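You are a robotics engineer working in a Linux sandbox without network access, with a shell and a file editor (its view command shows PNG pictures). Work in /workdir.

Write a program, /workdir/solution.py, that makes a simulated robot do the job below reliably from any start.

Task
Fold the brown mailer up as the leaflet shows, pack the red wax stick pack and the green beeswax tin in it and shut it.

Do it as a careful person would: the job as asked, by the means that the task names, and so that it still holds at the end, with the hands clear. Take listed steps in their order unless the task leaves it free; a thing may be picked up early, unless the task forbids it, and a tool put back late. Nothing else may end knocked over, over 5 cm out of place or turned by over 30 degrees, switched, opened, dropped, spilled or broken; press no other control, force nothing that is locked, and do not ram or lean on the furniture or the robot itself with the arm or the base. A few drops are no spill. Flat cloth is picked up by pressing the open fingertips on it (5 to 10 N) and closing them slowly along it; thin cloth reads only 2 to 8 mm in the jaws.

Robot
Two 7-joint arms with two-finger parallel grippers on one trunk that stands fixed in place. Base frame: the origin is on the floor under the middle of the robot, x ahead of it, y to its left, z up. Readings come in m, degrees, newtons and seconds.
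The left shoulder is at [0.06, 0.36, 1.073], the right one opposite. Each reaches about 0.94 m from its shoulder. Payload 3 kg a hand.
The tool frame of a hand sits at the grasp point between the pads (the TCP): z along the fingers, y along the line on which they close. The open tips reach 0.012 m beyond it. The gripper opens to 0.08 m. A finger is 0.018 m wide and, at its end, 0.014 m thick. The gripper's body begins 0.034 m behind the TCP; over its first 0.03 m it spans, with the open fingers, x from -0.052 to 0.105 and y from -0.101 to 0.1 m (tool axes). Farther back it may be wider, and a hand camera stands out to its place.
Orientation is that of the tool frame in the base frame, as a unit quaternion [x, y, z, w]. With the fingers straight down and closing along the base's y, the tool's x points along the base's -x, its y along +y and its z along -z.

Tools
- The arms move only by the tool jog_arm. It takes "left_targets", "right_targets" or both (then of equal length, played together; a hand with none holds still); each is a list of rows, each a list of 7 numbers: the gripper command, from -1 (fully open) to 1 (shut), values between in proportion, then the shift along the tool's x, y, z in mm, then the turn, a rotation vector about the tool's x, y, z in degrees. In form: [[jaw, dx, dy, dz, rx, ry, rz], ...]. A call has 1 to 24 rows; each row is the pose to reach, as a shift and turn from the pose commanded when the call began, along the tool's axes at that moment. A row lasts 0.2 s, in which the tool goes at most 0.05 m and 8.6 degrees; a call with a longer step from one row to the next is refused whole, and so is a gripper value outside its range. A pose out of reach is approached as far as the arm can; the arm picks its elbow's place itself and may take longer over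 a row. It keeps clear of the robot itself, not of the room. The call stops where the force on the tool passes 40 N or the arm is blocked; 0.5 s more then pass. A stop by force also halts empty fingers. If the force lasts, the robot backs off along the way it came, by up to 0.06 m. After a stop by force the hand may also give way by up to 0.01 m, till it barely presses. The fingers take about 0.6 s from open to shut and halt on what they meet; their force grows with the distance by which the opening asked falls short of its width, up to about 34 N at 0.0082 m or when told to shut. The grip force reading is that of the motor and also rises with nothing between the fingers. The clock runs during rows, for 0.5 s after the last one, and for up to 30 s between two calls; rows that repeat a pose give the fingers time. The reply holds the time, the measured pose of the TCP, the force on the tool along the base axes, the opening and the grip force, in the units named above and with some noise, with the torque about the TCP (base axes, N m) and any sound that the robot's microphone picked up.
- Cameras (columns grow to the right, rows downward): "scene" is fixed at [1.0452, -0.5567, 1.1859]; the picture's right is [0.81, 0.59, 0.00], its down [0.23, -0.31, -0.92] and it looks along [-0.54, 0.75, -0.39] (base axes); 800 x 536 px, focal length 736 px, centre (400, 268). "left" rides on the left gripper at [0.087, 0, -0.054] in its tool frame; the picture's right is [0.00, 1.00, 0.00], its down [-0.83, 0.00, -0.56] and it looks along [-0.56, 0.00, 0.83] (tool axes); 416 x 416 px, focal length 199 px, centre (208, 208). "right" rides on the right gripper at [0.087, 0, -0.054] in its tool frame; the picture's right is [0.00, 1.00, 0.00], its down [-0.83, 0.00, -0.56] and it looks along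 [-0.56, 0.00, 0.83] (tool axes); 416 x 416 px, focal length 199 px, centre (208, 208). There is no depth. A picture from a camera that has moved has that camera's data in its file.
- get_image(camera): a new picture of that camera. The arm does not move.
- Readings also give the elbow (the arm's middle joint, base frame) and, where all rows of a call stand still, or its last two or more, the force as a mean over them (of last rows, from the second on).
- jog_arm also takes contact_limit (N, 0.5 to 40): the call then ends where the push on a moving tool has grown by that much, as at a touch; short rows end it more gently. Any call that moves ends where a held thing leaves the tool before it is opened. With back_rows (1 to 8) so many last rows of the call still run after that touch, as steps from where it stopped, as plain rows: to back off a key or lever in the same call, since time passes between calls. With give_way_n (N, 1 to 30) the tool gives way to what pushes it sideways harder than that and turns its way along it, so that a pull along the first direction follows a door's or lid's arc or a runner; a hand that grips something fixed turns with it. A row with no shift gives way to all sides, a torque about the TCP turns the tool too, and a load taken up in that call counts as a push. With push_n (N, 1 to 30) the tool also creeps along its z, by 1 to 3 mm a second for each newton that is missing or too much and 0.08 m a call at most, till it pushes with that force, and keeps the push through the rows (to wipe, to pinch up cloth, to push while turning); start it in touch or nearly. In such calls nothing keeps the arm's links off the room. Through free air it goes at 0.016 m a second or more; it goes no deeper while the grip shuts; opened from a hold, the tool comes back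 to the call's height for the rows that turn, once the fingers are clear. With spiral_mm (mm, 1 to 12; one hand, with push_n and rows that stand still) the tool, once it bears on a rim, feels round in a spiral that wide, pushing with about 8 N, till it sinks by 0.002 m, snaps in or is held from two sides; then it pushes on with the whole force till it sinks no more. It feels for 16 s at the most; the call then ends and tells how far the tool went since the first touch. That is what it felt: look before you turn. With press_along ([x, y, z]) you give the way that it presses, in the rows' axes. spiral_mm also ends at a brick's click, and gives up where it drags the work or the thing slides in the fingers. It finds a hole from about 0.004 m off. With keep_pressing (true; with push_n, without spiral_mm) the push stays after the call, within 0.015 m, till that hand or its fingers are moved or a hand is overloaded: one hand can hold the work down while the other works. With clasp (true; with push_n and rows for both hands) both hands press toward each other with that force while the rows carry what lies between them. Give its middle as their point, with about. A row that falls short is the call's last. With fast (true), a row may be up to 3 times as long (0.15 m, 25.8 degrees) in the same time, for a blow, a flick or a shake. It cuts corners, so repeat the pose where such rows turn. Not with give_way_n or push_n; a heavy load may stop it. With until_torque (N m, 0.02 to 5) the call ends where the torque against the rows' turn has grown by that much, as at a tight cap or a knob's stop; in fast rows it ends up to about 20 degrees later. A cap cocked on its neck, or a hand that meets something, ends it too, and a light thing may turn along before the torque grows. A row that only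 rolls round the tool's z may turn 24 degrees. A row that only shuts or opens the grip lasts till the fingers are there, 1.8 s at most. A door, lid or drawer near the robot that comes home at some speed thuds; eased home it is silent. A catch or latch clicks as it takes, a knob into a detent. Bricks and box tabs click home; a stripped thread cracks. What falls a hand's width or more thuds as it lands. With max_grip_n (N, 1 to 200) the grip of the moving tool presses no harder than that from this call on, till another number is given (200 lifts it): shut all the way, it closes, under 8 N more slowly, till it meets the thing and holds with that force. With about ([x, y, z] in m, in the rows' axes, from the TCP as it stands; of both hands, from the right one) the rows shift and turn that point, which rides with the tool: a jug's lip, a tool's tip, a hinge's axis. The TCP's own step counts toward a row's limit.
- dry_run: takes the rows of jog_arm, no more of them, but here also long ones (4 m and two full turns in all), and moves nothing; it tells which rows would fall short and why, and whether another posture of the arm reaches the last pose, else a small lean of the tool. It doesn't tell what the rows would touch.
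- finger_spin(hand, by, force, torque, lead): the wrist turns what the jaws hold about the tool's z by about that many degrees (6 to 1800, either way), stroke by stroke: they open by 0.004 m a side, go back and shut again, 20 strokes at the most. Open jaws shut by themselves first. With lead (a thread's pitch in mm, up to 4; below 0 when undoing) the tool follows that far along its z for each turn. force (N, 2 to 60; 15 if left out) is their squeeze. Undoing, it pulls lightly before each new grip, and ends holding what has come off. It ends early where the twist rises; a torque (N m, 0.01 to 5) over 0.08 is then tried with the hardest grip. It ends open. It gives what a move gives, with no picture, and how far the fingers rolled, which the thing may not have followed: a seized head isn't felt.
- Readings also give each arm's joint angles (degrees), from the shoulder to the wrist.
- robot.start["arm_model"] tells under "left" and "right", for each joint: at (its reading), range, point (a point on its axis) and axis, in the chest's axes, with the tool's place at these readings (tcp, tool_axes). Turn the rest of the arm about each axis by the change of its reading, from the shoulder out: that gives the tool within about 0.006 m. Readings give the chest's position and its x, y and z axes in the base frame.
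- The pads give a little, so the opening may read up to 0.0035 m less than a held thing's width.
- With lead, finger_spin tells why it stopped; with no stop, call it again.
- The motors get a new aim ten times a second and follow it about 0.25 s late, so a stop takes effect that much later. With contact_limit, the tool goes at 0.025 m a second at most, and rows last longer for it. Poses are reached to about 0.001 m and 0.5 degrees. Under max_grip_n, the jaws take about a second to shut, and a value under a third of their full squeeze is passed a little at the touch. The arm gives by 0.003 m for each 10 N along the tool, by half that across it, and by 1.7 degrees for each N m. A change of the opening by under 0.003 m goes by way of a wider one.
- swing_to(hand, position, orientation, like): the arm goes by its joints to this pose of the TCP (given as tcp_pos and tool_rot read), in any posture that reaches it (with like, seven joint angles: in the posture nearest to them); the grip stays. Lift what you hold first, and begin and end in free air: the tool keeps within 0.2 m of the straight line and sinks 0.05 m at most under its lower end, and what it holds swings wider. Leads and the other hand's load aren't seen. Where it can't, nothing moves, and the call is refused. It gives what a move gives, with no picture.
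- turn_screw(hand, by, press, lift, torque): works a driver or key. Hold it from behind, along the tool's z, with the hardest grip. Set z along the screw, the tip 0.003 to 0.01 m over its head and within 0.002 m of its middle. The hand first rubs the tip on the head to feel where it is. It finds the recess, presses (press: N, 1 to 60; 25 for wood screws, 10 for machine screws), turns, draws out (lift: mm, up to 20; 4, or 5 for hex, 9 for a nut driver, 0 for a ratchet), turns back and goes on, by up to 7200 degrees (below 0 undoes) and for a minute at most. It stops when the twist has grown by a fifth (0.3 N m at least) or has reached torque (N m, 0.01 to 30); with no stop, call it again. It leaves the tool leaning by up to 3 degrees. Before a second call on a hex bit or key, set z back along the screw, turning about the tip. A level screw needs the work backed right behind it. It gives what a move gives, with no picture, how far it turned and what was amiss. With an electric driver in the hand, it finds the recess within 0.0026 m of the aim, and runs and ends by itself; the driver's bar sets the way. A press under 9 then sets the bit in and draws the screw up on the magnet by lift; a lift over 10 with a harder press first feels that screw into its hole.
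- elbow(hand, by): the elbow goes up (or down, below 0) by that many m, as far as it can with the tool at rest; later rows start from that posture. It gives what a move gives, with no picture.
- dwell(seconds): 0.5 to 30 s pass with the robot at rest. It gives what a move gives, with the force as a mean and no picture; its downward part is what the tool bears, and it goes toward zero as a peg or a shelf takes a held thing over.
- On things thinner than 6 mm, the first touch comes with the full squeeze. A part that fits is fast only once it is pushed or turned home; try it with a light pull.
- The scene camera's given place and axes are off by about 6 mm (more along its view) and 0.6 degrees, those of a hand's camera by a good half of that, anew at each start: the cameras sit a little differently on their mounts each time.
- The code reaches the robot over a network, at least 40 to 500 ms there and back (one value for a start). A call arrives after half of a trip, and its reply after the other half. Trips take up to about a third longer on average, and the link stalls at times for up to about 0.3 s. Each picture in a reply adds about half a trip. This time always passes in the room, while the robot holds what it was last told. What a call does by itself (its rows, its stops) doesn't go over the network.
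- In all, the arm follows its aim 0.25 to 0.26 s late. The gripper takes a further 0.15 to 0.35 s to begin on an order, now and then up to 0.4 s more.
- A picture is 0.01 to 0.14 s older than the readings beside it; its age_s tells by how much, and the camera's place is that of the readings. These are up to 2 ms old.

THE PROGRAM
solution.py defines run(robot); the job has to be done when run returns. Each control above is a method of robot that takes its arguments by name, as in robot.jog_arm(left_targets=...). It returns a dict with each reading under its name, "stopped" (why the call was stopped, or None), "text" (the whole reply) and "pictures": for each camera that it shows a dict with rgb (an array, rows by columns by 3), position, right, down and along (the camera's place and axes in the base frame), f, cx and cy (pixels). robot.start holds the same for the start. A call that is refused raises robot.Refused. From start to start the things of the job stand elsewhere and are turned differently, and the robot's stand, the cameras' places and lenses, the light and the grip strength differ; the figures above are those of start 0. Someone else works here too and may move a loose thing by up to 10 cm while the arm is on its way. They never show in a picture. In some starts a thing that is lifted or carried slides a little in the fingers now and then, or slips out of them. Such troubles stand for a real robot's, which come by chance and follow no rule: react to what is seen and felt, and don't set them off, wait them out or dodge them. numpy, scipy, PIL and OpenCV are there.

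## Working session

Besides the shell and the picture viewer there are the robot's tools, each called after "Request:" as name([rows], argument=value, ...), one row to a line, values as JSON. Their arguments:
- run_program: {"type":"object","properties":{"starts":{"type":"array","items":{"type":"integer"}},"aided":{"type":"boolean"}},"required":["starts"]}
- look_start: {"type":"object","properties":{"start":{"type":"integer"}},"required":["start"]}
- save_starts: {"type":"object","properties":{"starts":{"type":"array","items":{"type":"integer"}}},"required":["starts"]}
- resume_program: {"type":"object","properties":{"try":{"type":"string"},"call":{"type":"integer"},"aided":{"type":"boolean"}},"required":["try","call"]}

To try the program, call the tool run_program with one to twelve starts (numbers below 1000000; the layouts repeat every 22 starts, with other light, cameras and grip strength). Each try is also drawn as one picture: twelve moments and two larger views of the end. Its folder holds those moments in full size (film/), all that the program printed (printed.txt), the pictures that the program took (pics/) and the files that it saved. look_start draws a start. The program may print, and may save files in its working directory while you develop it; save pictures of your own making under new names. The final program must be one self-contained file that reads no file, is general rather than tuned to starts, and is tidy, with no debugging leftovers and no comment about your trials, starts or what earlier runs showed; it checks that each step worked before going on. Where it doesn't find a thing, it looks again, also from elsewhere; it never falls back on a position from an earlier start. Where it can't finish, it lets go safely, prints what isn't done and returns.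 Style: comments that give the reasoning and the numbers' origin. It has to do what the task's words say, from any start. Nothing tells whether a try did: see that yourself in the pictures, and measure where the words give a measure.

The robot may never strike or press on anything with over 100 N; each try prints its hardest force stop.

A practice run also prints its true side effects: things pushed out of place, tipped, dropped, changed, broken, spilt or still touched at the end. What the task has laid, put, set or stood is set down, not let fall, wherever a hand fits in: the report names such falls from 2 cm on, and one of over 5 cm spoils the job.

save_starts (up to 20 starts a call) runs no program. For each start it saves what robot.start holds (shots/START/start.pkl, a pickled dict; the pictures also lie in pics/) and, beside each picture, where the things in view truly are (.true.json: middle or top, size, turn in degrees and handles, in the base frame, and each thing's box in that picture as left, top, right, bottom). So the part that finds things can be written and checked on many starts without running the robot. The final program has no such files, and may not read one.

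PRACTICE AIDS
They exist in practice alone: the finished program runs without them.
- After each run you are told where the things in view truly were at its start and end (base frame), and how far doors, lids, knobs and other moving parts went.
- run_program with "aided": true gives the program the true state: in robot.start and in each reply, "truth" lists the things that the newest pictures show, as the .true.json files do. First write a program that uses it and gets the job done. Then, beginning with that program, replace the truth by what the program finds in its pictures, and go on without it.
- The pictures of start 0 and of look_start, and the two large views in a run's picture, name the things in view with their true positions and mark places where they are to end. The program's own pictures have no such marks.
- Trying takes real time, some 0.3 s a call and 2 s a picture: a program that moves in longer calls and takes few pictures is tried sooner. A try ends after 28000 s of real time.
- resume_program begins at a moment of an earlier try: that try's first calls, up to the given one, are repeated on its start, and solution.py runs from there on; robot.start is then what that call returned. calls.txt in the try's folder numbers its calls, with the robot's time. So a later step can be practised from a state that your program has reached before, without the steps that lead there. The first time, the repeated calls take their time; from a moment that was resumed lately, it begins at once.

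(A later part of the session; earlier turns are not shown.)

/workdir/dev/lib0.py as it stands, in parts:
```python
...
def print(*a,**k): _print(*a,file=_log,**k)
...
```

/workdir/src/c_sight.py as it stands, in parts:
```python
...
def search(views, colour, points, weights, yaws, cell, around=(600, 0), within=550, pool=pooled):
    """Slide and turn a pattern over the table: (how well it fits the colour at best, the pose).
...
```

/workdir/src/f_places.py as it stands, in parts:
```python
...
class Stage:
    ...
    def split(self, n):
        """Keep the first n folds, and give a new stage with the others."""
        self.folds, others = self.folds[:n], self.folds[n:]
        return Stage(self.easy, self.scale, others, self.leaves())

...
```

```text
truly, parts that move: brown mailer right outer wall turns from 90 (shut) to 0 (open) degrees: -0 at the start, -0.1 to 90.5 on the way, 89.6 at the end; brown mailer right front ear turns from 90 (shut) to 0 (open) degrees: -0 at the start, -28.1 to 161.3 on the way, 89.4 at the end; brown mailer right wall top turns from 90 (shut) to 0 (open) degrees: -0 at the start, -1 to 94.1 on the way, 92.1 at the end; brown mailer front wall turns from 90 (shut) to 0 (open) degrees: -0 at the start, -0.1 to 148.7 on the way, 89.2 at the end; brown mailer right back ear turns from 90 (shut) to 0 (open) degrees: 0 at the start, -27.9 to 159.2 on the way, 89.4 at the end; brown mailer right inner wall turns from 90 (shut) to 0 (open) degrees: -0 at the start, -0 to 135.7 on the way, 87.2 at the end; brown mailer back wall turns from 90 (shut) to 0 (open) degrees: -0 at the start, -0.1 to 148.4 on the way, 91.2 at the end; brown mailer left front ear turns from 90 (shut) to 0 (open) degrees: -0 at the start, -28.1 to 162.9 on the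 way, 89.4 at the end
Trouble: stopped (left hand): the held thing left the tool; the commanded pose is now the measured one

start 1023: the program ran to its end; ended at 932 s after 616 calls; force stops 0; side effects: none; picture: runs/087_start1023/film.png
truly, at the start (base frame, m): brown mailer middle [0.447, -0.115, 0.741], turned -70.0 degrees; red wax stick pack middle [0.667, 0.137, 0.748], turned -8.0 degrees; brown mailer inside top [0.451, -0.114, 0.743], turned -70.0 degrees; green beeswax tin middle [0.547, 0.131, 0.749], turned 98.0 degrees; brown mailer right inner wall middle [0.51, -0.29, 0.741], turned to -0.0 degrees (shut 90.0, open 0.0); brown mailer right wall top middle [0.499, -0.259, 0.741], turned to -0.0 degrees (shut 90.0, open 0.0); brown mailer right outer wall middle [0.487, -0.227, 0.741], turned to -0.0 degrees (shut 90.0, open 0.0); brown mailer right back ear middle [0.559, -0.189, 0.741], turned to 0.0 degrees (shut 90.0, open 0.0); thin shelf board middle [0.645, -0.451, 0.789], turned 0.0 degrees; brown mailer right front ear middle [0.408, -0.243, 0.741], turned to -0.0 degrees (shut 90.0, open 0.0); brown mailer right lid wing middle [0.634, -0.154, 0.741], turned to 0.0 degrees (shut 90.0, open 0.0); thin shelf board middle [0.645, -0.493, 0.789], turned 0.0 degrees; brown mailer left inner wall middle [0.385, 0.06, 0.741], turned to -0.0 degrees (shut 90.0, open 0.0); brown mailer back wall middle [0.525, -0.088, 0.741], turned to -0.0 degrees (shut 90.0, open 0.0); brown mailer left lid wing middle [0.567, 0.033, 0.741], turned to 0.0 degrees (shut 90.0, open 0.0); brown mailer left back ear middle [0.487, 0.013, 0.741], turned to 0.0 degrees (shut 90.0, open 0.0)
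truly, at the end (base frame, m): brown mailer left wall top middle [0.543, 0.115, 0.802], turned to 92.5 degrees (shut 90.0, open 0.0); thin shelf board middle [0.645, -0.451, 0.789], turned 0.0 degrees; brown mailer left outer wall middle [0.544, 0.118, 0.772], turned to 89.6 degrees (shut 90.0, open 0.0); thin shelf board middle [0.645, -0.493, 0.789], turned 0.0 degrees; brown mailer left inner wall middle [0.543, 0.111, 0.773], turned to 86.8 degrees (shut 90.0, open 0.0); brown mailer left lid wing middle [0.545, 0.102, 0.778], turned to 100.3 degrees (shut 90.0, open 0.0); brown mailer right wall top middle [0.528, -0.055, 0.802], turned to 90.6 degrees (shut 90.0, open 0.0); thin shelf board middle [0.645, -0.535, 0.789], turned 0.0 degrees; brown mailer right outer wall middle [0.528, -0.058, 0.772], turned to 89.5 degrees (shut 90.0, open 0.0); brown mailer right inner wall middle [0.528, -0.051, 0.773], turned to 88.7 degrees (shut 90.0, open 0.0); brown mailer front wall middle [0.485, 0.035, 0.772], turned to 91.1 degrees (shut 90.0, open 0.0); scalloped partition middle [0.645, -0.577, 0.789], turned 90.0 degrees; brown mailer lid middle [0.538, 0.03, 0.8], turned to 93.2 degrees (shut 90.0, open 0.0); scalloped partition middle [0.645, -0.619, 0.789], turned -90.0 degrees; brown mailer back wall middle [0.587, 0.025, 0.772], turned to 89.4 degrees (shut 90.0, open 0.0)
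truly, parts that move: brown mailer right inner wall turns from 90 (shut) to 0 (open) degrees: -0 at the start, -0 to 138 on the way, 88.7 at the end; brown mailer right wall top turns from 90 (shut) to 0 (open) degrees: -0 at the start, -0.9 to 94.1 on the way, 90.6 at the end; brown mailer right outer wall turns from 90 (shut) to 0 (open) degrees: -0 at the start, -0.1 to 90.5 on the way, 89.5 at the end; brown mailer right back ear turns from 90 (shut) to 0 (open) degrees: 0 at the start, -29.2 to 159.3 on the way, 89.4 at the end; brown mailer right front ear turns from 90 (shut) to 0 (open) degrees: -0 at the start, -26.3 to 160.4 on the way, 89.5 at the end; brown mailer right lid wing turns from 90 (shut) to 0 (open) degrees: 0 at the start, 0 to 172 on the way, 99.8 at the end; brown mailer left inner wall turns from 90 (shut) to 0 (open) degrees: -0 at the start, -0 to 137 on the way, 86.8 at the end; brown mailer back wall turns from 90 (shut) to 0 (open) degrees: -0 at the start, -0 to 148.7 on the way, 89.4 at the end
Trouble: the wax stick pack is not where it was
Trouble: the mailer cannot be moved
Trouble: stopped in row 5 (left hand): the held thing left the tool; the commanded pose is now the measured one

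start 1025: the program ran to its end; ended at 1089 s after 718 calls; force stops 0; side effects: none; picture: runs/087_start1025/film.png
truly, at the start (base frame, m): brown mailer middle [0.432, -0.143, 0.741], turned -73.0 degrees; red wax stick pack middle [0.65, 0.161, 0.748], turned 15.0 degrees; brown mailer inside top [0.436, -0.142, 0.743], turned -73.0 degrees; green beeswax tin middle [0.517, 0.136, 0.749], turned -4.0 degrees; brown mailer right inner wall middle [0.486, -0.321, 0.741], turned to -0.0 degrees (shut 90.0, open 0.0); brown mailer right back ear middle [0.54, -0.223, 0.741], turned to 0.0 degrees (shut 90.0, open 0.0); brown mailer right wall top middle [0.477, -0.29, 0.741], turned to -0.0 degrees (shut 90.0, open 0.0); brown mailer right outer wall middle [0.467, -0.257, 0.741], turned to -0.0 degrees (shut 90.0, open 0.0); thin shelf board middle [0.645, -0.451, 0.789], turned 0.0 degrees; brown mailer right lid wing middle [0.616, -0.191, 0.741], turned to 0.0 degrees (shut 90.0, open 0.0); thin shelf board middle [0.645, -0.493, 0.789], turned 0.0 degrees; brown mailer right front ear middle [0.386, -0.27, 0.741], turned to -0.0 degrees (shut 90.0, open 0.0); brown mailer back wall middle [0.511, -0.119, 0.741], turned to -0.0 degrees (shut 90.0, open 0.0); brown mailer lid middle [0.587, -0.096, 0.741], turned to -0.0 degrees (shut 90.0, open 0.0); mailer leaflet middle [0.815, -0.137, 0.887], turned -89.0 degrees; thin shelf board middle [0.645, -0.535, 0.789], turned 0.0 degrees
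truly, at the end (base frame, m): thin shelf board middle [0.645, -0.451, 0.789], turned 0.0 degrees; thin shelf board middle [0.645, -0.493, 0.789], turned 0.0 degrees; brown mailer left wall top middle [0.597, 0.123, 0.802], turned to 91.3 degrees (shut 90.0, open 0.0); brown mailer left outer wall middle [0.598, 0.126, 0.772], turned to 89.5 degrees (shut 90.0, open 0.0); thin shelf board middle [0.645, -0.535, 0.789], turned 0.0 degrees; brown mailer left inner wall middle [0.596, 0.119, 0.773], turned to 88.0 degrees (shut 90.0, open 0.0); brown mailer left lid wing middle [0.595, 0.112, 0.778], turned to 97.9 degrees (shut 90.0, open 0.0); brown mailer front wall middle [0.52, 0.059, 0.772], turned to 89.2 degrees (shut 90.0, open 0.0); brown mailer right wall top middle [0.541, -0.038, 0.802], turned to 91.5 degrees (shut 90.0, open 0.0); scalloped partition middle [0.645, -0.577, 0.789], turned 90.0 degrees; brown mailer lid middle [0.569, 0.042, 0.8], turned to 91.4 degrees (shut 90.0, open 0.0); brown mailer right outer wall middle [0.54, -0.041, 0.772], turned to 89.5 degrees (shut 90.0, open 0.0); brown mailer right inner wall middle [0.542, -0.035, 0.773], turned to 87.8 degrees (shut 90.0, open 0.0); scalloped partition middle [0.645, -0.619, 0.789], turned -90.0 degrees
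truly, parts that move: brown mailer right inner wall turns from 90 (shut) to 0 (open) degrees: -0 at the start, -0 to 136.9 on the way, 87.8 at the end; brown mailer right back ear turns from 90 (shut) to 0 (open) degrees: 0 at the start, -34.8 to 157.2 on the way, 89.4 at the end; brown mailer right wall top turns from 90 (shut) to 0 (open) degrees: -0 at the start, -0.9 to 94.2 on the way, 91.5 at the end; brown mailer right outer wall turns from 90 (shut) to 0 (open) degrees: -0 at the start, -0.2 to 90.5 on the way, 89.5 at the end; brown mailer right lid wing turns from 90 (shut) to 0 (open) degrees: 0 at the start, 0 to 171.7 on the way, 100.2 at the end; brown mailer right front ear turns from 90 (shut) to 0 (open) degrees: -0 at the start, -28.5 to 163.9 on the way, 89.4 at the end; brown mailer back wall turns from 90 (shut) to 0 (open) degrees: -0 at the start, -0.1 to 150 on the way, 91.2 at the end; brown mailer lid turns from 90 (shut) to 0 (open) degrees: -0 at the start, -2.7 to 91.4 on the way, 91.4 at the end

start 1026: the program ran to its end; ended at 843 s after 545 calls; force stops 0; side effects: none; picture: runs/087_start1026/film.png
truly, at the start (base frame, m): brown mailer middle [0.472, -0.136, 0.741], turned -105.0 degrees; red wax stick pack middle [0.666, 0.086, 0.748], turned 42.0 degrees; brown mailer inside top [0.475, -0.137, 0.743], turned -105.0 degrees; green beeswax tin middle [0.551, 0.126, 0.749], turned -138.0 degrees; brown mailer right back ear middle [0.521, -0.261, 0.741], turned to 0.0 degrees (shut 90.0, open 0.0); brown mailer right lid wing middle [0.603, -0.274, 0.741], turned to 0.0 degrees (shut 90.0, open 0.0); brown mailer right wall top middle [0.432, -0.284, 0.741], turned to -0.0 degrees (shut 90.0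, open 0.0); brown mailer right inner wall middle [0.423, -0.316, 0.741], turned to -0.0 degrees (shut 90.0, open 0.0); brown mailer right outer wall middle [0.441, -0.251, 0.741], turned to -0.0 degrees (shut 90.0, open 0.0); brown mailer back wall middle [0.551, -0.158, 0.741], turned to -0.0 degrees (shut 90.0, open 0.0); brown mailer lid middle [0.628, -0.179, 0.741], turned to -0.0 degrees (shut 90.0, open 0.0); brown mailer left inner wall middle [0.52, 0.043, 0.741], turned to -0.0 degrees (shut 90.0, open 0.0); brown mailer right front ear middle [0.366, -0.219, 0.741], turned to -0.0 degrees (shut 90.0, open 0.0); brown mailer left wall top middle [0.511, 0.011, 0.741], turned to -0.0 degrees (shut 90.0, open 0.0); thin shelf board middle [0.695, -0.501, 0.789], turned 0.0 degrees; brown mailer tuck flap middle [0.703, -0.198, 0.741], turned to -0.0 degrees (shut 90.0, open 0.0)
truly, at the end (base frame, m): brown mailer middle [0.568, -0.061, 0.741], turned -90.0 degrees; brown mailer right wall top middle [0.568, -0.146, 0.803], turned to 88.8 degrees (shut 90.0, open 0.0); brown mailer right outer wall middle [0.568, -0.15, 0.772], turned to 89.5 degrees (shut 90.0, open 0.0); brown mailer right inner wall middle [0.568, -0.143, 0.773], turned to 90.6 degrees (shut 90.0, open 0.0); brown mailer front wall middle [0.516, -0.061, 0.772], turned to 89.4 degrees (shut 90.0, open 0.0); brown mailer lid middle [0.569, -0.061, 0.8], turned to 91.6 degrees (shut 90.0, open 0.0); thin shelf board middle [0.695, -0.501, 0.789], turned 0.0 degrees; thin shelf board middle [0.695, -0.543, 0.789], turned 0.0 degrees; brown mailer left wall top middle [0.569, 0.024, 0.802], turned to 92.0 degrees (shut 90.0, open 0.0); brown mailer back wall middle [0.619, -0.061, 0.772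], turned to 91.1 degrees (shut 90.0, open 0.0); brown mailer left outer wall middle [0.569, 0.027, 0.772], turned to 89.5 degrees (shut 90.0, open 0.0); brown mailer left inner wall middle [0.569, 0.02, 0.773], turned to 87.3 degrees (shut 90.0, open 0.0); thin shelf board middle [0.695, -0.585, 0.789], turned 0.0 degrees; brown mailer left lid wing middle [0.57, 0.012, 0.778], turned to 99.3 degrees (shut 90.0, open 0.0)
truly, parts that move: brown mailer right back ear turns from 90 (shut) to 0 (open) degrees: 0 at the start, -27.5 to 157.2 on the way, 89.4 at the end; brown mailer right lid wing turns from 90 (shut) to 0 (open) degrees: 0 at the start, 0 to 172 on the way, 100.5 at the end; brown mailer right wall top turns from 90 (shut) to 0 (open) degrees: -0 at the start, -0.9 to 91.7 on the way, 88.8 at the end; brown mailer right inner wall turns from 90 (shut) to 0 (open) degrees: -0 at the start, -0 to 136.5 on the way, 90.6 at the end; brown mailer right outer wall turns from 90 (shut) to 0 (open) degrees: -0 at the start, -0.3 to 90.5 on the way, 89.5 at the end; brown mailer back wall turns from 90 (shut) to 0 (open) degrees: -0 at the start, -0 to 147.8 on the way, 91.1 at the end; brown mailer lid turns from 90 (shut) to 0 (open) degrees: -0 at the start, -2.7 to 91.6 on the way, 91.6 at the end; brown mailer left inner wall turns from 90 (shut) to 0 (open) degrees: -0 at the start, -0 to 137.1 on the way, 87.3 at the end

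start 1028: the program ran to its end; ended at 1021 s after 603 calls; force stops 0; side effects: none; picture: runs/087_start1028/film.png
truly, at the start (base frame, m): brown mailer middle [0.532, -0.045, 0.741], turned -43.0 degrees; red wax stick pack middle [0.471, 0.191, 0.748], turned 27.0 degrees; brown mailer inside top [0.534, -0.042, 0.743], turned -43.0 degrees; green beeswax tin middle [0.334, 0.148, 0.749], turned -48.0 degrees; mailer leaflet middle [0.778, 0.236, 0.887], turned -47.0 degrees; brown mailer right front ear middle [0.556, -0.177, 0.741], turned to -0.0 degrees (shut 90.0, open 0.0); brown mailer right outer wall middle [0.619, -0.126, 0.741], turned to -0.0 degrees (shut 90.0, open 0.0); brown mailer right wall top middle [0.644, -0.149, 0.741], turned to -0.0 degrees (shut 90.0, open 0.0); brown mailer right inner wall middle [0.668, -0.171, 0.741], turned to -0.0 degrees (shut 90.0, open 0.0); brown mailer front wall middle [0.476, -0.105, 0.741], turned to 0.0 degrees (shut 90.0, open 0.0); brown mailer right back ear middle [0.665, -0.059, 0.741], turned to 0.0 degrees (shut 90.0, open 0.0); brown mailer back wall middle [0.587, 0.015, 0.741], turned to -0.0 degrees (shut 90.0, open 0.0); brown mailer left lid wing middle [0.569, 0.142, 0.741], turned to 0.0 degrees (shut 90.0, open 0.0); brown mailer left front ear middle [0.398, -0.032, 0.741], turned to -0.0 degrees (shut 90.0, open 0.0); brown mailer right lid wing middle [0.715, 0.007, 0.741], turned to 0.0 degrees (shut 90.0, open 0.0); brown mailer left outer wall middle [0.444, 0.035, 0.741], turned to -0.0 degrees (shut 90.0, open 0.0)
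truly, at the end (base frame, m): brown mailer middle [0.55, -0.026, 0.741], turned -71.0 degrees; brown mailer right wall top middle [0.578, -0.106, 0.803], turned to 84.5 degrees (shut 90.0, open 0.0); brown mailer left wall top middle [0.522, 0.055, 0.802], turned to 91.4 degrees (shut 90.0, open 0.0); brown mailer right outer wall middle [0.58, -0.109, 0.772], turned to 89.6 degrees (shut 90.0, open 0.0); brown mailer right inner wall middle [0.577, -0.102, 0.773], turned to 94.8 degrees (shut 90.0, open 0.0); brown mailer left outer wall middle [0.521, 0.058, 0.772], turned to 89.5 degrees (shut 90.0, open 0.0); brown mailer left front ear middle [0.494, 0.045, 0.771], turned to 89.4 degrees (shut 90.0, open 0.0); brown mailer left inner wall middle [0.523, 0.051, 0.773], turned to 87.9 degrees (shut 90.0, open 0.0); brown mailer front wall middle [0.501, -0.043, 0.772], turned to 89.4 degrees (shut 90.0, open 0.0); brown mailer left lid wing middle [0.527, 0.044, 0.778], turned to 100.8 degrees (shut 90.0, open 0.0); brown mailer tuck flap middle [0.504, -0.042, 0.771], turned to 88.0 degrees (shut 90.0, open 0.0); brown mailer lid middle [0.551, -0.025, 0.8], turned to 91.6 degrees (shut 90.0, open 0.0); mailer leaflet middle [0.779, 0.236, 0.887], turned -47.0 degrees
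truly, parts that move: brown mailer right front ear turns from 90 (shut) to 0 (open) degrees: -0 at the start, -42.1 to 162 on the way, 89.4 at the end; brown mailer right outer wall turns from 90 (shut) to 0 (open) degrees: -0 at the start, -0.1 to 90.5 on the way, 89.6 at the end; brown mailer right wall top turns from 90 (shut) to 0 (open) degrees: -0 at the start, -1 to 85.7 on the way, 84.5 at the end; brown mailer right inner wall turns from 90 (shut) to 0 (open) degrees: -0 at the start, -0 to 137.5 on the way, 94.8 at the end; brown mailer front wall turns from 90 (shut) to 0 (open) degrees: 0 at the start, 0 to 152 on the way, 89.4 at the end; brown mailer right back ear turns from 90 (shut) to 0 (open) degrees: 0 at the start, -36.8 to 159.3 on the way, 89.4 at the end; brown mailer back wall turns from 90 (shut) to 0 (open) degrees: -0 at the start, -0 to 150.5 on the way, 91.1 at the end; brown mailer left lid wing turns from 90 (shut) to 0 (open) degrees: 0 at the start, 0 to 172 on the way, 100.8 at the end
Trouble: the hand has no hold on it
Trouble: stopped (left hand): the held thing left the tool; the commanded pose is now the measured one

start 1030: the program ran to its end; ended at 1041 s after 566 calls; force stops 0; side effects: none; picture: runs/087_start1030/film.png
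truly, at the start (base frame, m): brown mailer middle [0.667, -0.106, 0.741], turned -8.0 degrees; red wax stick pack middle [0.629, 0.25, 0.748], turned 172.0 degrees; brown mailer inside top [0.667, -0.102, 0.743], turned -8.0 degrees; green beeswax tin middle [0.475, 0.108, 0.749], turned -131.0 degrees; brown mailer left front ear middle [0.549, -0.171, 0.741], turned to -0.0 degrees (shut 90.0, open 0.0); brown mailer left inner wall middle [0.483, -0.081, 0.741], turned to -0.0 degrees (shut 90.0, open 0.0); brown mailer left wall top middle [0.515, -0.085, 0.741], turned to -0.0 degrees (shut 90.0, open 0.0); brown mailer left outer wall middle [0.549, -0.09, 0.741], turned to -0.0 degrees (shut 90.0, open 0.0); brown mailer front wall middle [0.656, -0.187, 0.741], turned to 0.0 degrees (shut 90.0, open 0.0); brown mailer left lid wing middle [0.59, 0.069, 0.741], turned to 0.0 degrees (shut 90.0, open 0.0); brown mailer left back ear middle [0.571, -0.011, 0.741], turned to 0.0 degrees (shut 90.0, open 0.0); brown mailer tuck flap middle [0.699, 0.131, 0.741], turned to -0.0 degrees (shut 90.0, open 0.0); brown mailer lid middle [0.689, 0.055, 0.741], turned to -0.0 degrees (shut 90.0, open 0.0); brown mailer back wall middle [0.678, -0.024, 0.741], turned to -0.0 degrees (shut 90.0, open 0.0); brown mailer right front ear middle [0.762, -0.2, 0.741], turned to -0.0 degrees (shut 90.0, open 0.0); mailer leaflet middle [0.849, 0.242, 0.887], turned -46.0 degrees
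truly, at the end (base frame, m): brown mailer middle [0.603, -0.012, 0.741], turned -70.0 degrees; brown mailer left wall top middle [0.573, 0.068, 0.803], turned to 90.3 degrees (shut 90.0, open 0.0); brown mailer right wall top middle [0.633, -0.092, 0.803], turned to 88.4 degrees (shut 90.0, open 0.0); brown mailer left outer wall middle [0.572, 0.071, 0.772], turned to 89.5 degrees (shut 90.0, open 0.0); brown mailer left front ear middle [0.546, 0.057, 0.771], turned to 89.4 degrees (shut 90.0, open 0.0); brown mailer left inner wall middle [0.575, 0.064, 0.773], turned to 89.1 degrees (shut 90.0, open 0.0); brown mailer left lid wing middle [0.579, 0.056, 0.778], turned to 100.9 degrees (shut 90.0, open 0.0); brown mailer right outer wall middle [0.634, -0.095, 0.772], turned to 89.5 degrees (shut 90.0, open 0.0); brown mailer right inner wall middle [0.631, -0.089, 0.773], turned to 91.0 degrees (shut 90.0, open 0.0); brown mailer front wall middle [0.554, -0.03, 0.772], turned to 89.2 degrees (shut 90.0, open 0.0); brown mailer tuck flap middle [0.557, -0.029, 0.771], turned to 88.2 degrees (shut 90.0, open 0.0); brown mailer lid middle [0.603, -0.012, 0.8], turned to 91.4 degrees (shut 90.0, open 0.0)
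truly, parts that move: brown mailer left front ear turns from 90 (shut) to 0 (open) degrees: -0 at the start, -27.8 to 161.7 on the way, 89.4 at the end; brown mailer left inner wall turns from 90 (shut) to 0 (open) degrees: -0 at the start, -0 to 137.1 on the way, 89.1 at the end; brown mailer left wall top turns from 90 (shut) to 0 (open) degrees: -0 at the start, -0.9 to 94.2 on the way, 90.3 at the end; brown mailer left outer wall turns from 90 (shut) to 0 (open) degrees: -0 at the start, -0.1 to 90.5 on the way, 89.5 at the end; brown mailer front wall turns from 90 (shut) to 0 (open) degrees: 0 at the start, 0 to 148.5 on the way, 89.2 at the end; brown mailer left lid wing turns from 90 (shut) to 0 (open) degrees: 0 at the start, 0 to 172 on the way, 100.9 at the end; brown mailer left back ear turns from 90 (shut) to 0 (open) degrees: 0 at the start, -42.9 to 158.4 on the way, 89.4 at the end; brown mailer tuck flap turns from 90 (shut) to 0 (open) degrees: -0 at the start, -0 to 115.6 on the way, 88.2 at the end

start 1031: the program ran to its end; ended at 999 s after 566 calls; force stops 0; side effects: none; picture: runs/087_start1031/film.png
truly, at the start (base frame, m): brown mailer middle [0.543, -0.065, 0.741], turned -58.0 degrees; red wax stick pack middle [0.535, 0.209, 0.748], turned -169.0 degrees; brown mailer inside top [0.547, -0.063, 0.743], turned -58.0 degrees; green beeswax tin middle [0.387, 0.039, 0.749], turned 51.0 degrees; brown mailer right front ear middle [0.531, -0.198, 0.741], turned to -0.0 degrees (shut 90.0, open 0.0); brown mailer front wall middle [0.474, -0.107, 0.741], turned to 0.0 degrees (shut 90.0, open 0.0); brown mailer left inner wall middle [0.446, 0.094, 0.741], turned to -0.0 degrees (shut 90.0, open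 0.0); brown mailer right outer wall middle [0.605, -0.166, 0.741], turned to -0.0 degrees (shut 90.0, open 0.0); brown mailer right wall top middle [0.623, -0.195, 0.741], turned to -0.0 degrees (shut 90.0, open 0.0); brown mailer left wall top middle [0.463, 0.066, 0.741], turned to -0.0 degrees (shut 90.0, open 0.0); brown mailer right inner wall middle [0.64, -0.223, 0.741], turned to -0.0 degrees (shut 90.0, open 0.0); brown mailer left back ear middle [0.556, 0.069, 0.741], turned to 0.0 degrees (shut 90.0, open 0.0); brown mailer left outer wall middle [0.481, 0.037, 0.741], turned to -0.0 degrees (shut 90.0, open 0.0); brown mailer left lid wing middle [0.63, 0.105, 0.741], turned to 0.0 degrees (shut 90.0, open 0.0); brown mailer left front ear middle [0.418, -0.015, 0.741], turned to -0.0 degrees (shut 90.0, open 0.0); brown mailer right back ear middle [0.668, -0.114, 0.741], turned to 0.0 degrees (shut 90.0, open 0.0)
truly, at the end (base frame, m): brown mailer middle [0.583, -0.063, 0.741], turned -75.0 degrees; brown mailer right wall top middle [0.605, -0.145, 0.803], turned to 88.5 degrees (shut 90.0, open 0.0); brown mailer right outer wall middle [0.606, -0.148, 0.772], turned to 89.5 degrees (shut 90.0, open 0.0); brown mailer right inner wall middle [0.604, -0.141, 0.773], turned to 90.9 degrees (shut 90.0, open 0.0); brown mailer front wall middle [0.533, -0.076, 0.772], turned to 89.2 degrees (shut 90.0, open 0.0); brown mailer tuck flap middle [0.536, -0.075, 0.771], turned to 88.1 degrees (shut 90.0, open 0.0); brown mailer lid middle [0.584, -0.063, 0.8], turned to 91.4 degrees (shut 90.0, open 0.0); brown mailer left wall top middle [0.562, 0.02, 0.803], turned to 90.1 degrees (shut 90.0, open 0.0); brown mailer left front ear middle [0.534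, 0.012, 0.771], turned to 89.4 degrees (shut 90.0, open 0.0); brown mailer left outer wall middle [0.561, 0.023, 0.772], turned to 89.5 degrees (shut 90.0, open 0.0); brown mailer left inner wall middle [0.563, 0.016, 0.773], turned to 89.2 degrees (shut 90.0, open 0.0); brown mailer left lid wing middle [0.566, 0.008, 0.778], turned to 101.0 degrees (shut 90.0, open 0.0); brown mailer back wall middle [0.633, -0.05, 0.772], turned to 91.2 degrees (shut 90.0, open 0.0)
truly, parts that move: brown mailer right front ear turns from 90 (shut) to 0 (open) degrees: -0 at the start, -29 to 163.5 on the way, 89.4 at the end; brown mailer front wall turns from 90 (shut) to 0 (open) degrees: 0 at the start, 0 to 148.9 on the way, 89.2 at the end; brown mailer left inner wall turns from 90 (shut) to 0 (open) degrees: -0 at the start, -0 to 138 on the way, 89.2 at the end; brown mailer right outer wall turns from 90 (shut) to 0 (open) degrees: -0 at the start, -0.1 to 90.5 on the way, 89.5 at the end; brown mailer right wall top turns from 90 (shut) to 0 (open) degrees: -0 at the start, -0.9 to 90.5 on the way, 88.5 at the end; brown mailer left wall top turns from 90 (shut) to 0 (open) degrees: -0 at the start, -0.9 to 94 on the way, 90.1 at the end; brown mailer right inner wall turns from 90 (shut) to 0 (open) degrees: -0 at the start, -0 to 136.7 on the way, 90.9 at the end; brown mailer left back ear turns from 90 (shut) to 0 (open) degrees: 0 at the start, -33.3 to 155.8 on the way, 89.4 at the end
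Trouble: stopped in row 22 (left hand): the held thing left the tool; the commanded pose is now the measured one
Trouble: the beeswax tin is not where it was
```

View /workdir/runs/087_start1018/film.png

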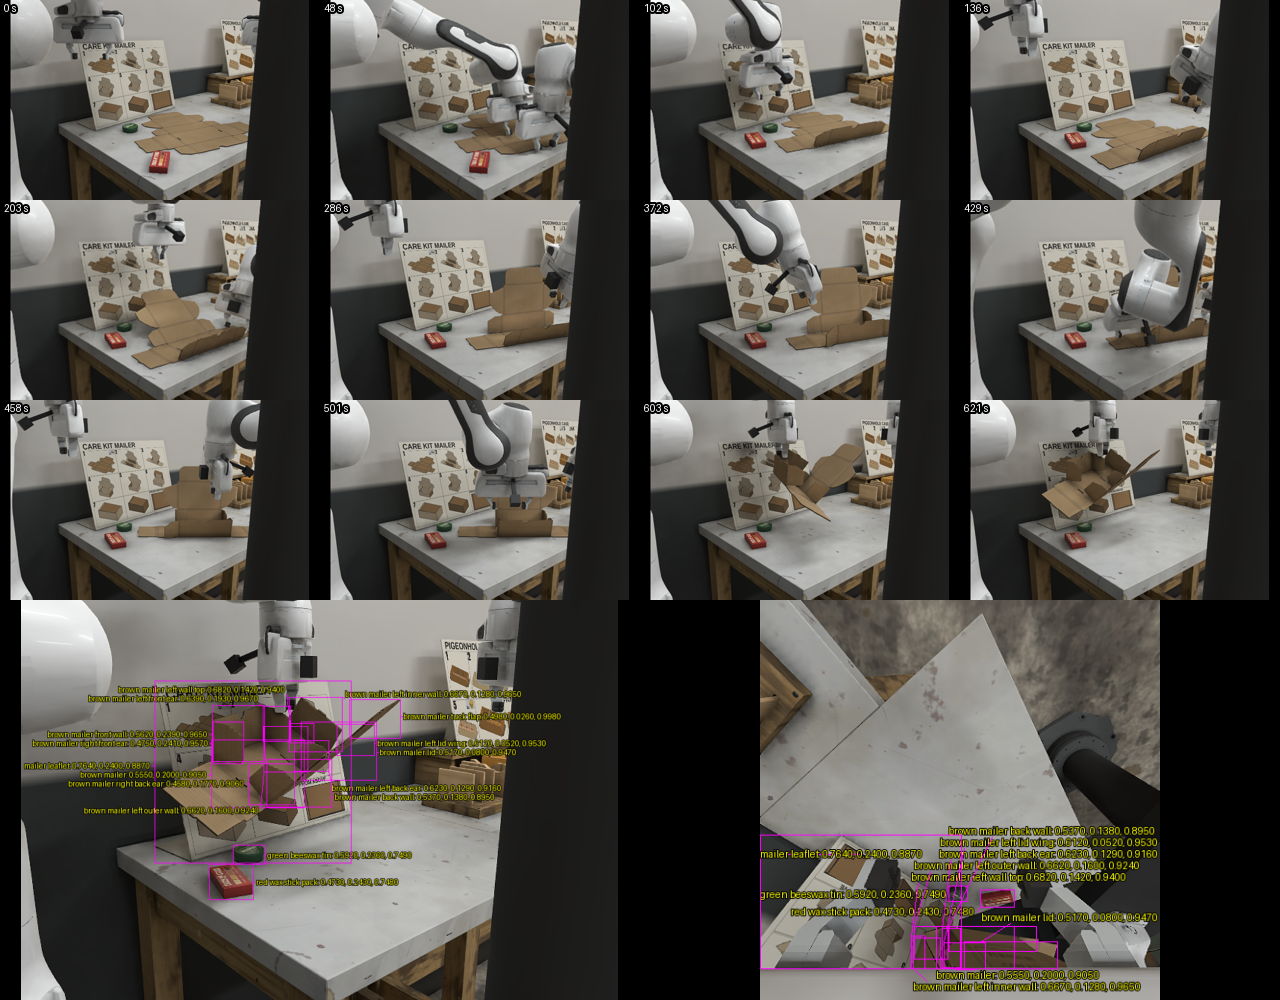

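```bash
cd /workdir/runs/087_start1018; cp solution.py /tmp/solution_087.py; cat printed.txt; sed -n 305,390p calls.txt | awk '{printf "%s %s %s | ", $1,$2,substr($4,1,5)}'; echo; ls pics | tail -24; ls film; grep -c . /tmp/noise.txt; grep "Stop(" /tmp/noise.txt | cut -c1-250
```

```text
Trouble: the mailer is out of reach
Trouble: a hand met something
Stopped: the mailer is nowhere to be seen. Not done: folding the left side wall, folding the right side wall, folding the right wing, folding the left wing, folding the lid, packing the wax stick pack, packing the beeswax tin
305 499.9 jog_a | 306 500.8 swing | 307 500.9 get_i | 308 501.1 get_i | 309 501.2 get_i | 310 503.2 jog_a | 311 505.8 jog_a | 312 508.4 jog_a | 313 510.4 jog_a | 314 512.1 jog_a | 315 515.7 jog_a | 316 516.9 jog_a | 317 520.4 jog_a | 318 523.6 jog_a | 319 525.0 jog_a | 320 526.1 jog_a | 321 527.8 jog_a | 322 527.9 get_i | 323 528.1 get_i | 324 528.2 get_i | 325 530.0 jog_a | 326 532.9 swing | 327 533.9 jog_a | 328 535.2 jog_a | 329 536.2 swing | 330 537.2 jog_a | 331 537.3 get_i | 332 537.4 get_i | 333 537.6 get_i | 334 539.5 jog_a | 335 542.1 jog_a | 336 544.7 jog_a | 337 546.3 jog_a | 338 547.5 jog_a | 339 549.0 jog_a | 340 550.2 jog_a | 341 551.0 jog_a | 342 552.2 jog_a | 343 553.0 jog_a | 344 554.4 jog_a | 345 556.8 jog_a | 346 559.0 jog_a | 347 561.0 jog_a | 348 563.0 jog_a | 349 564.6 jog_a | 350 566.4 jog_a | 351 570.0 jog_a | 352 573.0 jog_a | 353 575.0 jog_a | 354 578.0 jog_a | 355 578.8 jog_a | 356 580.2 jog_a | 357 583.0 jog_a | 358 586.9 jog_a | 359 587.6 jog_a | 360 589.2 jog_a | 361 590.8 jog_a | 362 591.6 jog_a | 363 593.2 jog_a | 364 594.6 jog_a | 365 594.6 get_i | 366 594.8 get_i | 367 594.9 get_i | 368 598.2 jog_a | 369 601.1 swing | 370 603.1 swing | 371 603.2 get_i | 372 603.4 get_i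 | 373 603.5 get_i | 374 608.1 swing | 375 609.9 jog_a | 376 612.1 swing | 377 612.3 get_i | 378 612.4 get_i | 379 612.5 get_i | 380 618.1 jog_a | 381 619.3 swing | 382 620.6 swing | 383 620.7 get_i | 384 620.9 get_i | 385 621.0 get_i | 
397_scene.json
397_scene.png
398_left.json
398_left.png
399_right.json
399_right.png
403_scene.json
403_scene.png
404_left.json
404_left.png
405_right.json
405_right.png
409_scene.json
409_scene.png
410_left.json
410_left.png
411_right.json
411_right.png
415_scene.json
415_scene.png
416_left.json
416_left.png
417_right.json
417_right.png
00_0s.png
01_48s.png
02_102s.png
03_136s.png
04_203s.png
05_286s.png
06_372s.png
07_429s.png
08_458s.png
09_501s.png
10_603s.png
11_621s.png
132
N7 20 red[ 62. -57.] g(23,23,349,112) drbyfr17** foea19 foea12 Stop('there is no room to work on the mailer') [[605.0, -30.0, -110.0]]  8s
N8 15 red[ 95. -31.] seas19 r(66,15,27,16) seas19 g(35,17,10,30)** crfr15 foea19 foea11 foea14*** Stop('the wax stick pack could not be packed') [[560.0, -30.0, -85.0]]  27s
```

```bash
cd /workdir/runs; python3 - <<'E'
import glob,re
for f in sorted(glob.glob('07[8-9]*/log.txt')+glob.glob('08*/log.txt')):
    st={}; out=[]; side='l'
    for l in open(f):
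        if '== roll_side' in l: side='l' if "'left'" in l else 'r'; out.append('\n      '+side)
        if 'see ' in l: continue
        for k,v in re.findall(r' (\w+)=(-?\d+)',l): st[k]=int(v)
        m=re.search(r's (3/4|level|down) l',l)
        if m and out:
            F=re.search(side+r'\([^|]*\|([^)]*)\)',l); b=re.search(r'box\(([^)]*)\)( t\d+)?',l)
            if F: out.append(f"{m[1]}:{st.get(side+'ow',0)}/{st.get(side+'wt',0)}/{st.get(side+'iw',0)} F({F[1]}) b{b[1].split(',')[0] if b else ''}{b[2] or '' if b else ''}")
    if out: print(f[:-8],'L',int(f.split('start')[1].split('/')[0])%22,' '.join(out).replace('\n      ',' || '))
E
```

```text
078_start1 L 1  || l 3/4:58/8/69 F(0,0,0) b-0 t2 level:90/12/89 F(-1,0,1) b-0 down:87/9/126 F(-0,-0,-1) b1  || r 3/4:67/9/62 F(2,-1,2) b1 level:90/12/88 F(2,0,1) b1 down:87/9/126 F(-0,-0,0) b-2
078_start16 L 16  || l 3/4:61/8/64 F(-1,-0,0) b0 t2 level:90/12/88 F(-0,0,2) b0 down:88/9/125 F(0,-1,1) b1  || r 3/4:63/10/66 F(2,-0,1) b2 level:90/12/87 F(1,0,2) b2 down:87/9/126 F(0,0,-0) b-2
078_start18 L 18  || l 3/4:64/9/62 F(-0,-1,-1) b-1 t1 level:90/12/86 F(-1,0,1) b-1 down:88/9/126 F(-0,-0,1) b1  || r 3/4:64/10/67 F(1,-1,1) b1 level:90/12/89 F(2,-0,0) b1 down:87/9/127 F(-0,-0,-0) b-2
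078_start19 L 19  || l 3/4:63/8/62 F(-1,-0,0) b0 t2 level:90/12/88 F(-0,1,2) b0 down:87/9/126 F(1,-0,1) b1  || r 3/4:65/9/66 F(1,-2,1) b1 level:90/12/88 F(2,0,2) b1 down:87/9/127 F(2,-0,0) b-0
078_start3 L 3  || l 3/4:53/10/75 F(-1,-0,1) b1 t3 level:86/10/92 F(-0,0,0) b1 down:86/10/126 F(0,0,-1) b1  || r 3/4:67/10/61 F(1,-1,1) b2 level:90/14/85 F(2,1,2) b2 down:88/11/124 F(1,1,1) b-1
078_start5 L 5  || l 3/4:61/8/66 F(-1,0,-1) b-1 t2 level:90/12/88 F(-0,0,2) b-1 down:88/9/125 F(0,1,1) b1  || r 3/4:63/10/66 F(1,1,0) b2 level:90/12/88 F(1,-0,2) b2 down:88/9/125 F(1,-0,2) b-0
078_start6 L 6  || l 3/4:60/9/64 F(-1,0,1) b2 t2 level:90/12/88 F(-1,1,3) b2 down:87/9/126 F(-0,0,1) b1  || r 3/4:66/9/64 F(1,-0,1) b3 level:90/12/86 F(4,1,3) b3 down:87/9/126 F(1,-1,1) b-2
078_start8 L 8  || l 3/4:63/8/62 F(-1,1,1) b-0 t2 level:90/12/86 F(-1,0,2) b-0 down:88/9/125 F(-1,0,1) b0  || r 3/4:62/11/67 F(1,-1,0) b1 level:90/11/89 F(3,-1,1) b1 down:87/9/126 F(1,-1,1) b-3
078_start9 L 9  || l 3/4:9/2/93 F(-2,-0,0) b1 t3 level:12/9/141 F(-2,-1,1) b1 down:1/6/145 F(-1,0,1) b4  || l 3/4:6/-1/96 F(-0,0,0) b-1 level:9/-1/143 F(-0,0,-0) b-1 down:4/-1/146 F(-0,-0,1) b2  || l 3/4:6/-1/95 F(-1,-0,0) b-0 level:9/-1/142 F(-0,0,-0) b-0 down:3/-1/146 F(1,0,1) b2  || l 3/4:6/-1/97 F(-0,-1,0) b-0 level:9/-1/143 F(-1,1,-0) b-0 down:3/-1/143 F(0,-0,1) b2  || l 3/4:6/-1/93 F(0,1,0) b0 level:6/-1/143 F(-2,0,1) b0 down:3/-1/145 F(0,1,1) b3
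079_start9 L 9  || l 3/4:14/6/86 F(-1,-0,-1) b-0 t1 level:12/9/141 F(-1,-2,1) b-0 down:2/7/144 F(0,0,0) b4
080_start9 L 9  || l 3/4:14/6/87 F(-2,-0,0) b0 t1 level:11/9/141 F(-1,0,2) b0 down:1/6/144 F(0,0,1) b4  || l 3/4:56/0/76 F(1,-1,0) b-1 level:81/0/102 F(-1,-0,2) b4 down:87/0/111 F(-3,-5,39) b8  || r 3/4:59/11/73 F(1,-1,1) b3 level:90/11/88 F(2,-0,3) b3 down:88/9/126 F(1,0,1) b-1
081_start0 L 0  || l 3/4:57/9/70 F(-1,-1,-0) b1 t2 level:90/12/90 F(-0,1,2) b1 down:87/9/127 F(0,1,1) b1  || r 3/4:65/9/65 F(2,1,2) b3 level:90/13/86 F(4,-1,5) b3 down:87/9/127 F(-0,0,2) b-1  || r level:89/33/79 F(2,-1,-1) b1  || r level:89/33/79 F(2,-1,0) b1  || r level:88/33/79 F(1,1,-0) b1  || r level:88/33/79 F(2,0,0) b1  || r level:90/33/79 F(2,-1,-0) b1
081_start10 L 10  || l 3/4:67/8/58 F(-1,1,-0) b-2 t2 level:90/12/88 F(-1,-1,2) b-2 down:88/9/125 F(-0,1,-0) b0  || r 3/4:68/9/58 F(1,0,1) b0 level:90/14/83 F(0,-0,3) b1 down:87/10/124 F(-0,0,1) b-2
081_start14 L 14  || l 3/4:52/9/78 F(-1,-0,0) b0 t3 level:88/9/91 F(-0,-1,2) b0 down:88/9/126 F(-1,-1,1) b0  || r 3/4:67/10/62 F(1,-1,0) b1 level:90/12/89 F(-0,-1,2) b1 down:88/9/125 F(1,-1,1) b-1
081_start15 L 15  || l 3/4:58/9/68 F(-1,0,1) b2 t3 level:90/11/89 F(-0,1,2) b2 down:88/9/125 F(-0,0,2) b2  || r 3/4:62/10/68 F(2,0,1) b1 level:90/12/87 F(0,-0,2) b1 down:87/9/126 F(0,-0,1) b-1
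081_start2 L 2  || l 3/4:61/9/64 F(-1,-0,0) b-0 t2 level:90/12/88 F(-1,0,2) b-0 down:88/9/125 F(-0,0,2) b1  || r 3/4:68/9/59 F(1,1,1) b2 level:90/11/88 F(1,1,1) b2 down:88/10/125 F(0,-1,2) b-1
081_start20 L 20  || l 3/4:62/8/63 F(-2,1,1) b-1 t2 level:90/12/90 F(-0,-0,1) b-1 down:87/9/126 F(1,0,1) b0  || r 3/4:63/10/64 F(2,-1,2) b1 level:90/12/88 F(1,1,2) b1 down:87/9/127 F(0,1,0) b-1
081_start21 L 21  || l 3/4:59/9/69 F(-1,-0,0) b0 t3 level:90/11/89 F(0,0,2) b0 down:87/10/126 F(-0,-1,1) b1  || r  || r  || r 3/4:63/10/67 F(2,1,0) b1 level:90/12/88 F(-0,1,2) b1 down:87/9/126 F(0,1,1) b-2
081_start4 L 4  || l 3/4:55/9/72 F(-1,0,0) b1 t2 level:88/11/93 F(0,1,2) b1 down:87/9/126 F(0,0,0) b2  || r 3/4:67/9/63 F(1,-1,0) b1 level:90/13/87 F(1,-0,3) b1 down:87/9/126 F(-0,0,2) b0
081_start7 L 7  || l 3/4:56/9/70 F(-0,0,-0) b1 t3 level:90/11/92 F(-1,2,3) b1 down:87/9/126 F(-0,-0,0) b2  || r 3/4:67/9/60 F(1,0,1) b2 level:90/12/84 F(2,-0,4) b3 down:87/9/125 F(-0,1,1) b-1
083_start0 L 0  || r 3/4:66/9/65 F(-0,-1,1) b2 level:90/12/87 F(1,-1,2) b3 down:87/9/126 F(0,1,1) b-2  || r level:90/33/78 F(2,0,1) b1  || r level:88/24/79 F(1,-1,0) b1  || r level:89/25/79 F(1,-0,-0) b1  || r level:89/26/79 F(0,1,0) b1  || r level:88/26/79 F(1,0,1) b1
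084_start0 L 0  || r 3/4:65/9/66 F(0,0,2) b2 level:90/13/86 F(2,-1,3) b3 down:87/9/126 F(1,-1,0) b-1  || r level:89/34/78 F(2,1,0) b1 down:85/38/100 F(1,-0,1) b-2
086_start44 L 0  || l 3/4:58/9/67 F(-2,-0,0) b1 t2 level:90/11/90 F(-0,1,2) b1 down:87/9/126 F(0,0,1) b1  || r 3/4:65/10/65 F(2,-0,0) b3 level:90/12/88 F(2,0,3) b3 down:88/9/126 F(1,-0,1) b-1
086_start45 L 1  || l 3/4:58/8/69 F(-2,-1,0) b-1 t2 level:90/12/86 F(-1,1,2) b-1 down:87/9/126 F(-0,1,2) b0  || r  || r 3/4:65/8/64 F(1,0,2) b1 level:90/13/87 F(1,-0,2) b1 down:87/9/126 F(0,0,1) b-2
086_start47 L 3  || l 3/4:64/9/61 F(-0,0,0) b-1 t1 level:90/12/88 F(0,-0,2) b-1 down:87/9/125 F(-0,-0,0) b0  || r 3/4:62/12/70 F(1,0,1) b2 level:90/12/87 F(2,-3,3) b2 down:87/9/126 F(0,0,-0) b-1
086_start52 L 8  || l 3/4:59/8/68 F(-1,-0,0) b1 t2 level:90/11/89 F(0,-2,2) b1 down:87/9/126 F(-0,-1,0) b0  || r 3/4:66/9/63 F(1,1,2) b3 level:90/12/85 F(2,1,4) b3 down:87/9/126 F(0,-0,0) b-2
086_start53 L 9  || l 3/4:63/8/62 F(-1,-0,0) b1 t2 level:90/12/90 F(-1,1,2) b0 down:87/9/126 F(0,-0,-0) b1  || l level:88/34/76 F(-1,-1,0) b-0 down:85/38/99 F(-1,1,-1) b2  || r 3/4:69/8/60 F(0,-0,1) b2 level:90/13/87 F(2,-1,1) b3 down:88/10/125 F(1,0,1) b-1
086_start55 L 11  || l 3/4:66/9/60 F(-1,-0,0) b-1 t2 level:90/12/90 F(-1,1,2) b-1 down:88/9/125 F(0,-0,1) b-0  || r 3/4:64/10/63 F(1,-1,1) b-0 level:90/12/87 F(0,-1,3) b-0 down:87/9/126 F(-0,0,1) b-0
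086_start56 L 12  || l 3/4:58/10/70 F(-2,1,1) b1 t2 level:90/10/90 F(-1,-1,2) b1 down:87/10/126 F(0,0,1) b1  || r 3/4:67/9/61 F(0,1,2) b2 level:90/12/87 F(0,-0,2) b2 down:87/9/126 F(-1,-0,1) b-1
086_start57 L 13  || l 3/4:68/8/56 F(-1,-0,1) b-2 t2 level:90/13/86 F(-2,0,2) b-2 down:88/9/124 F(-0,0,1) b0  || r 3/4:60/10/68 F(1,1,1) b-2 level:90/11/90 F(1,-1,2) b-2 down:87/9/125 F(1,0,0) b-1
086_start59 L 15  || l 3/4:64/8/61 F(-2,0,0) b-1 t2 level:90/12/87 F(-0,2,1) b-1 down:88/9/125 F(-1,-0,0) b0  || r 3/4:67/9/61 F(1,-1,0) b2 level:90/12/87 F(1,-2,2) b2 down:88/9/125 F(-0,-0,0) b-0
086_start61 L 17  || l 3/4:55/9/71 F(-2,-0,0) b1 t2 level:88/10/90 F(-0,-1,1) b0 down:88/9/126 F(-0,-0,1) b-0  || r 3/4:62/10/68 F(-0,-1,0) b2 level:90/12/88 F(1,-2,3) b2 down:87/9/126 F(-1,-0,1) b-2
086_start64 L 20  || l 3/4:66/8/58 F(-1,1,1) b-1 t2 level:90/12/87 F(-0,-0,2) b-1 down:87/9/126 F(-1,-0,2) b0  || r 3/4:65/10/63 F(1,1,0) b1 level:90/12/88 F(0,-0,1) b1 down:87/9/126 F(-1,1,2) b-1
086_start65 L 21  || l 3/4:64/8/62 F(-1,1,1) b-1 t2 level:90/12/88 F(-2,1,3) b-1 down:88/9/125 F(-0,0,1) b1  || r 3/4:63/11/64 F(0,-1,1) b-1 level:90/12/87 F(1,0,2) b0 down:87/9/127 F(0,-1,2) b-2
```

```bash
cd /workdir; cat > solution.py <<'E'
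def run(robot):
    def show(r):
        print(r.get('stopped'), [round(v*1000) for v in r['left_tcp_pos']], r['left_ft_force'], r['right_ft_force'])
        print({t['name'].replace('brown mailer',''):(t.get('now') if 'now' in t else (t['centre'],t['yaw'],t['tilt'])) for t in r.get('truth') or [] if 'brown' in t['name'] and 'inside' not in t['name']})
    show(robot.start)
    for c in ('scene','left','right'): show(robot.get_image(camera=c))
E
```

```text
(no output)
```

Request:
resume_program(try="087_start1018", call=352, aided=true)

```text
start 1018: the program crashed; ended at 573 s after 1 calls; force stops 0; side effects: kit box right inner is still touched; kit box left inner is still touched; picture: runs/088_start1018/film.png
truly, at the start (base frame, m): brown mailer middle [0.555, -0.023, 0.741], turned -59.0 degrees; red wax stick pack middle [0.342, 0.098, 0.748], turned -3.0 degrees; brown mailer inside top [0.558, -0.021, 0.743], turned -59.0 degrees; green beeswax tin middle [0.581, 0.214, 0.749], turned -33.0 degrees; brown mailer right inner wall middle [0.65, -0.182, 0.741], turned to -0.0 degrees (shut 90.0, open 0.0); brown mailer right wall top middle [0.633, -0.154, 0.741], turned to -0.0 degrees (shut 90.0, open 0.0); brown mailer right front ear middle [0.541, -0.156, 0.741], turned to -0.0 degrees (shut 90.0, open 0.0); brown mailer right outer wall middle [0.616, -0.125, 0.741], turned to -0.0 degrees (shut 90.0, open 0.0); mailer leaflet middle [0.764, 0.24, 0.887], turned -40.0 degrees; brown mailer right back ear middle [0.679, -0.074, 0.741], turned to 0.0 degrees (shut 90.0, open 0.0); brown mailer left inner wall middle [0.46, 0.137, 0.741], turned to -0.0 degrees (shut 90.0, open 0.0); brown mailer left wall top middle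 [0.477, 0.109, 0.741], turned to -0.0 degrees (shut 90.0, open 0.0); brown mailer front wall middle [0.485, -0.065, 0.741], turned to 0.0 degrees (shut 90.0, open 0.0); brown mailer left back ear middle [0.569, 0.111, 0.741], turned to 0.0 degrees (shut 90.0, open 0.0); brown mailer left lid wing middle [0.644, 0.146, 0.741], turned to 0.0 degrees (shut 90.0, open 0.0); brown mailer left outer wall middle [0.494, 0.08, 0.741], turned to -0.0 degrees (shut 90.0, open 0.0)
truly, at the end (base frame, m): brown mailer middle [0.592, -0.03, 0.746], turned -85.0 degrees; red wax stick pack middle [0.473, 0.243, 0.748], turned 28.0 degrees; brown mailer inside top [0.596, -0.03, 0.747], turned -85.0 degrees; green beeswax tin middle [0.592, 0.236, 0.749], turned -33.0 degrees; brown mailer right wall top middle [0.606, -0.182, 0.741], turned to -0.8 degrees (shut 90.0, open 0.0); brown mailer right inner wall middle [0.608, -0.215, 0.741], turned to 0.9 degrees (shut 90.0, open 0.0); brown mailer left inner wall middle [0.583, 0.078, 0.821], turned to 84.5 degrees (shut 90.0, open 0.0); brown mailer left wall top middle [0.581, 0.1, 0.799], turned to 8.3 degrees (shut 90.0, open 0.0); brown mailer right outer wall middle [0.603, -0.148, 0.741], turned to 2.9 degrees (shut 90.0, open 0.0); brown mailer left outer wall middle [0.583, 0.078, 0.774], turned to 46.1 degrees (shut 90.0, open 0.0); brown mailer left front ear middle [0.554, 0.05, 0.78], turned to 91.8 degrees (shut 90.0, open 0.0); brown mailer right back ear middle [0.63, -0.114, 0.772], turned to 87.9 degrees (shut 90.0, open 0.0); brown mailer right front ear middle [0.569, -0.118, 0.772], turned to 91.3 degrees (shut 90.0, open 0.0); brown mailer left back ear middle [0.615, 0.057, 0.78], turned to 87.6 degrees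 (shut 90.0, open 0.0); brown mailer left lid wing middle [0.64, 0.068, 0.862], turned to 0.4 degrees (shut 90.0, open 0.0); brown mailer right lid wing middle [0.657, -0.129, 0.852], turned to 0.2 degrees (shut 90.0, open 0.0)
truly, parts that move: brown mailer right inner wall turns from 90 (shut) to 0 (open) degrees: -0 at the start, -0 to 1.1 on the way, 0.9 at the end; brown mailer right wall top turns from 90 (shut) to 0 (open) degrees: -0 at the start, -1 to 1 on the way, -0.8 at the end; brown mailer right front ear turns from 90 (shut) to 0 (open) degrees: -0 at the start, -40.3 to 162.5 on the way, 91.3 at the end; brown mailer right outer wall turns from 90 (shut) to 0 (open) degrees: -0 at the start, -0.2 to 3.1 on the way, 2.9 at the end; brown mailer right back ear turns from 90 (shut) to 0 (open) degrees: 0 at the start, -27.5 to 157.2 on the way, 87.9 at the end; brown mailer left inner wall turns from 90 (shut) to 0 (open) degrees: -0 at the start, -0 to 84.9 on the way, 84.5 at the end; brown mailer left wall top turns from 90 (shut) to 0 (open) degrees: -0 at the start, -1 to 9.8 on the way, 8.3 at the end; brown mailer front wall turns from 90 (shut) to 0 (open) degrees: 0 at the start, 0 to 151.6 on the way, 86.7 at the end
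None [557, 95, 830] [-0.5, 1.0, 0.2] [-1.6, -5.1, 21.2]
{'': ([0.592, -0.03, 0.746], -85.0, 3), ' right wall top': -0.8, ' right inner wall': 0.9, ' left inner wall': 84.9, ' left wall top': 8.6, ' right outer wall': 3.1, ' left outer wall': 45.8, ' left front ear': 91.8, ' right back ear': 87.9, ' right front ear': 91.3, ' left back ear': 87.6, ' left lid wing': 0.4, ' right lid wing': 0.2}
Traceback (most recent call last):
  File "solution.py", line 6, in run
    for c in ('scene','left','right'): show(robot.get_image(camera=c))
                                       ~~~~^^^^^^^^^^^^^^^^^^^^^^^^^^^
  File "solution.py", line 3, in show
    print(r.get('stopped'), [round(v*1000) for v in r['left_tcp_pos']], r['left_ft_force'], r['right_ft_force'])
                                                    ~^^^^^^^^^^^^^^^^
KeyError: 'left_tcp_pos'
```

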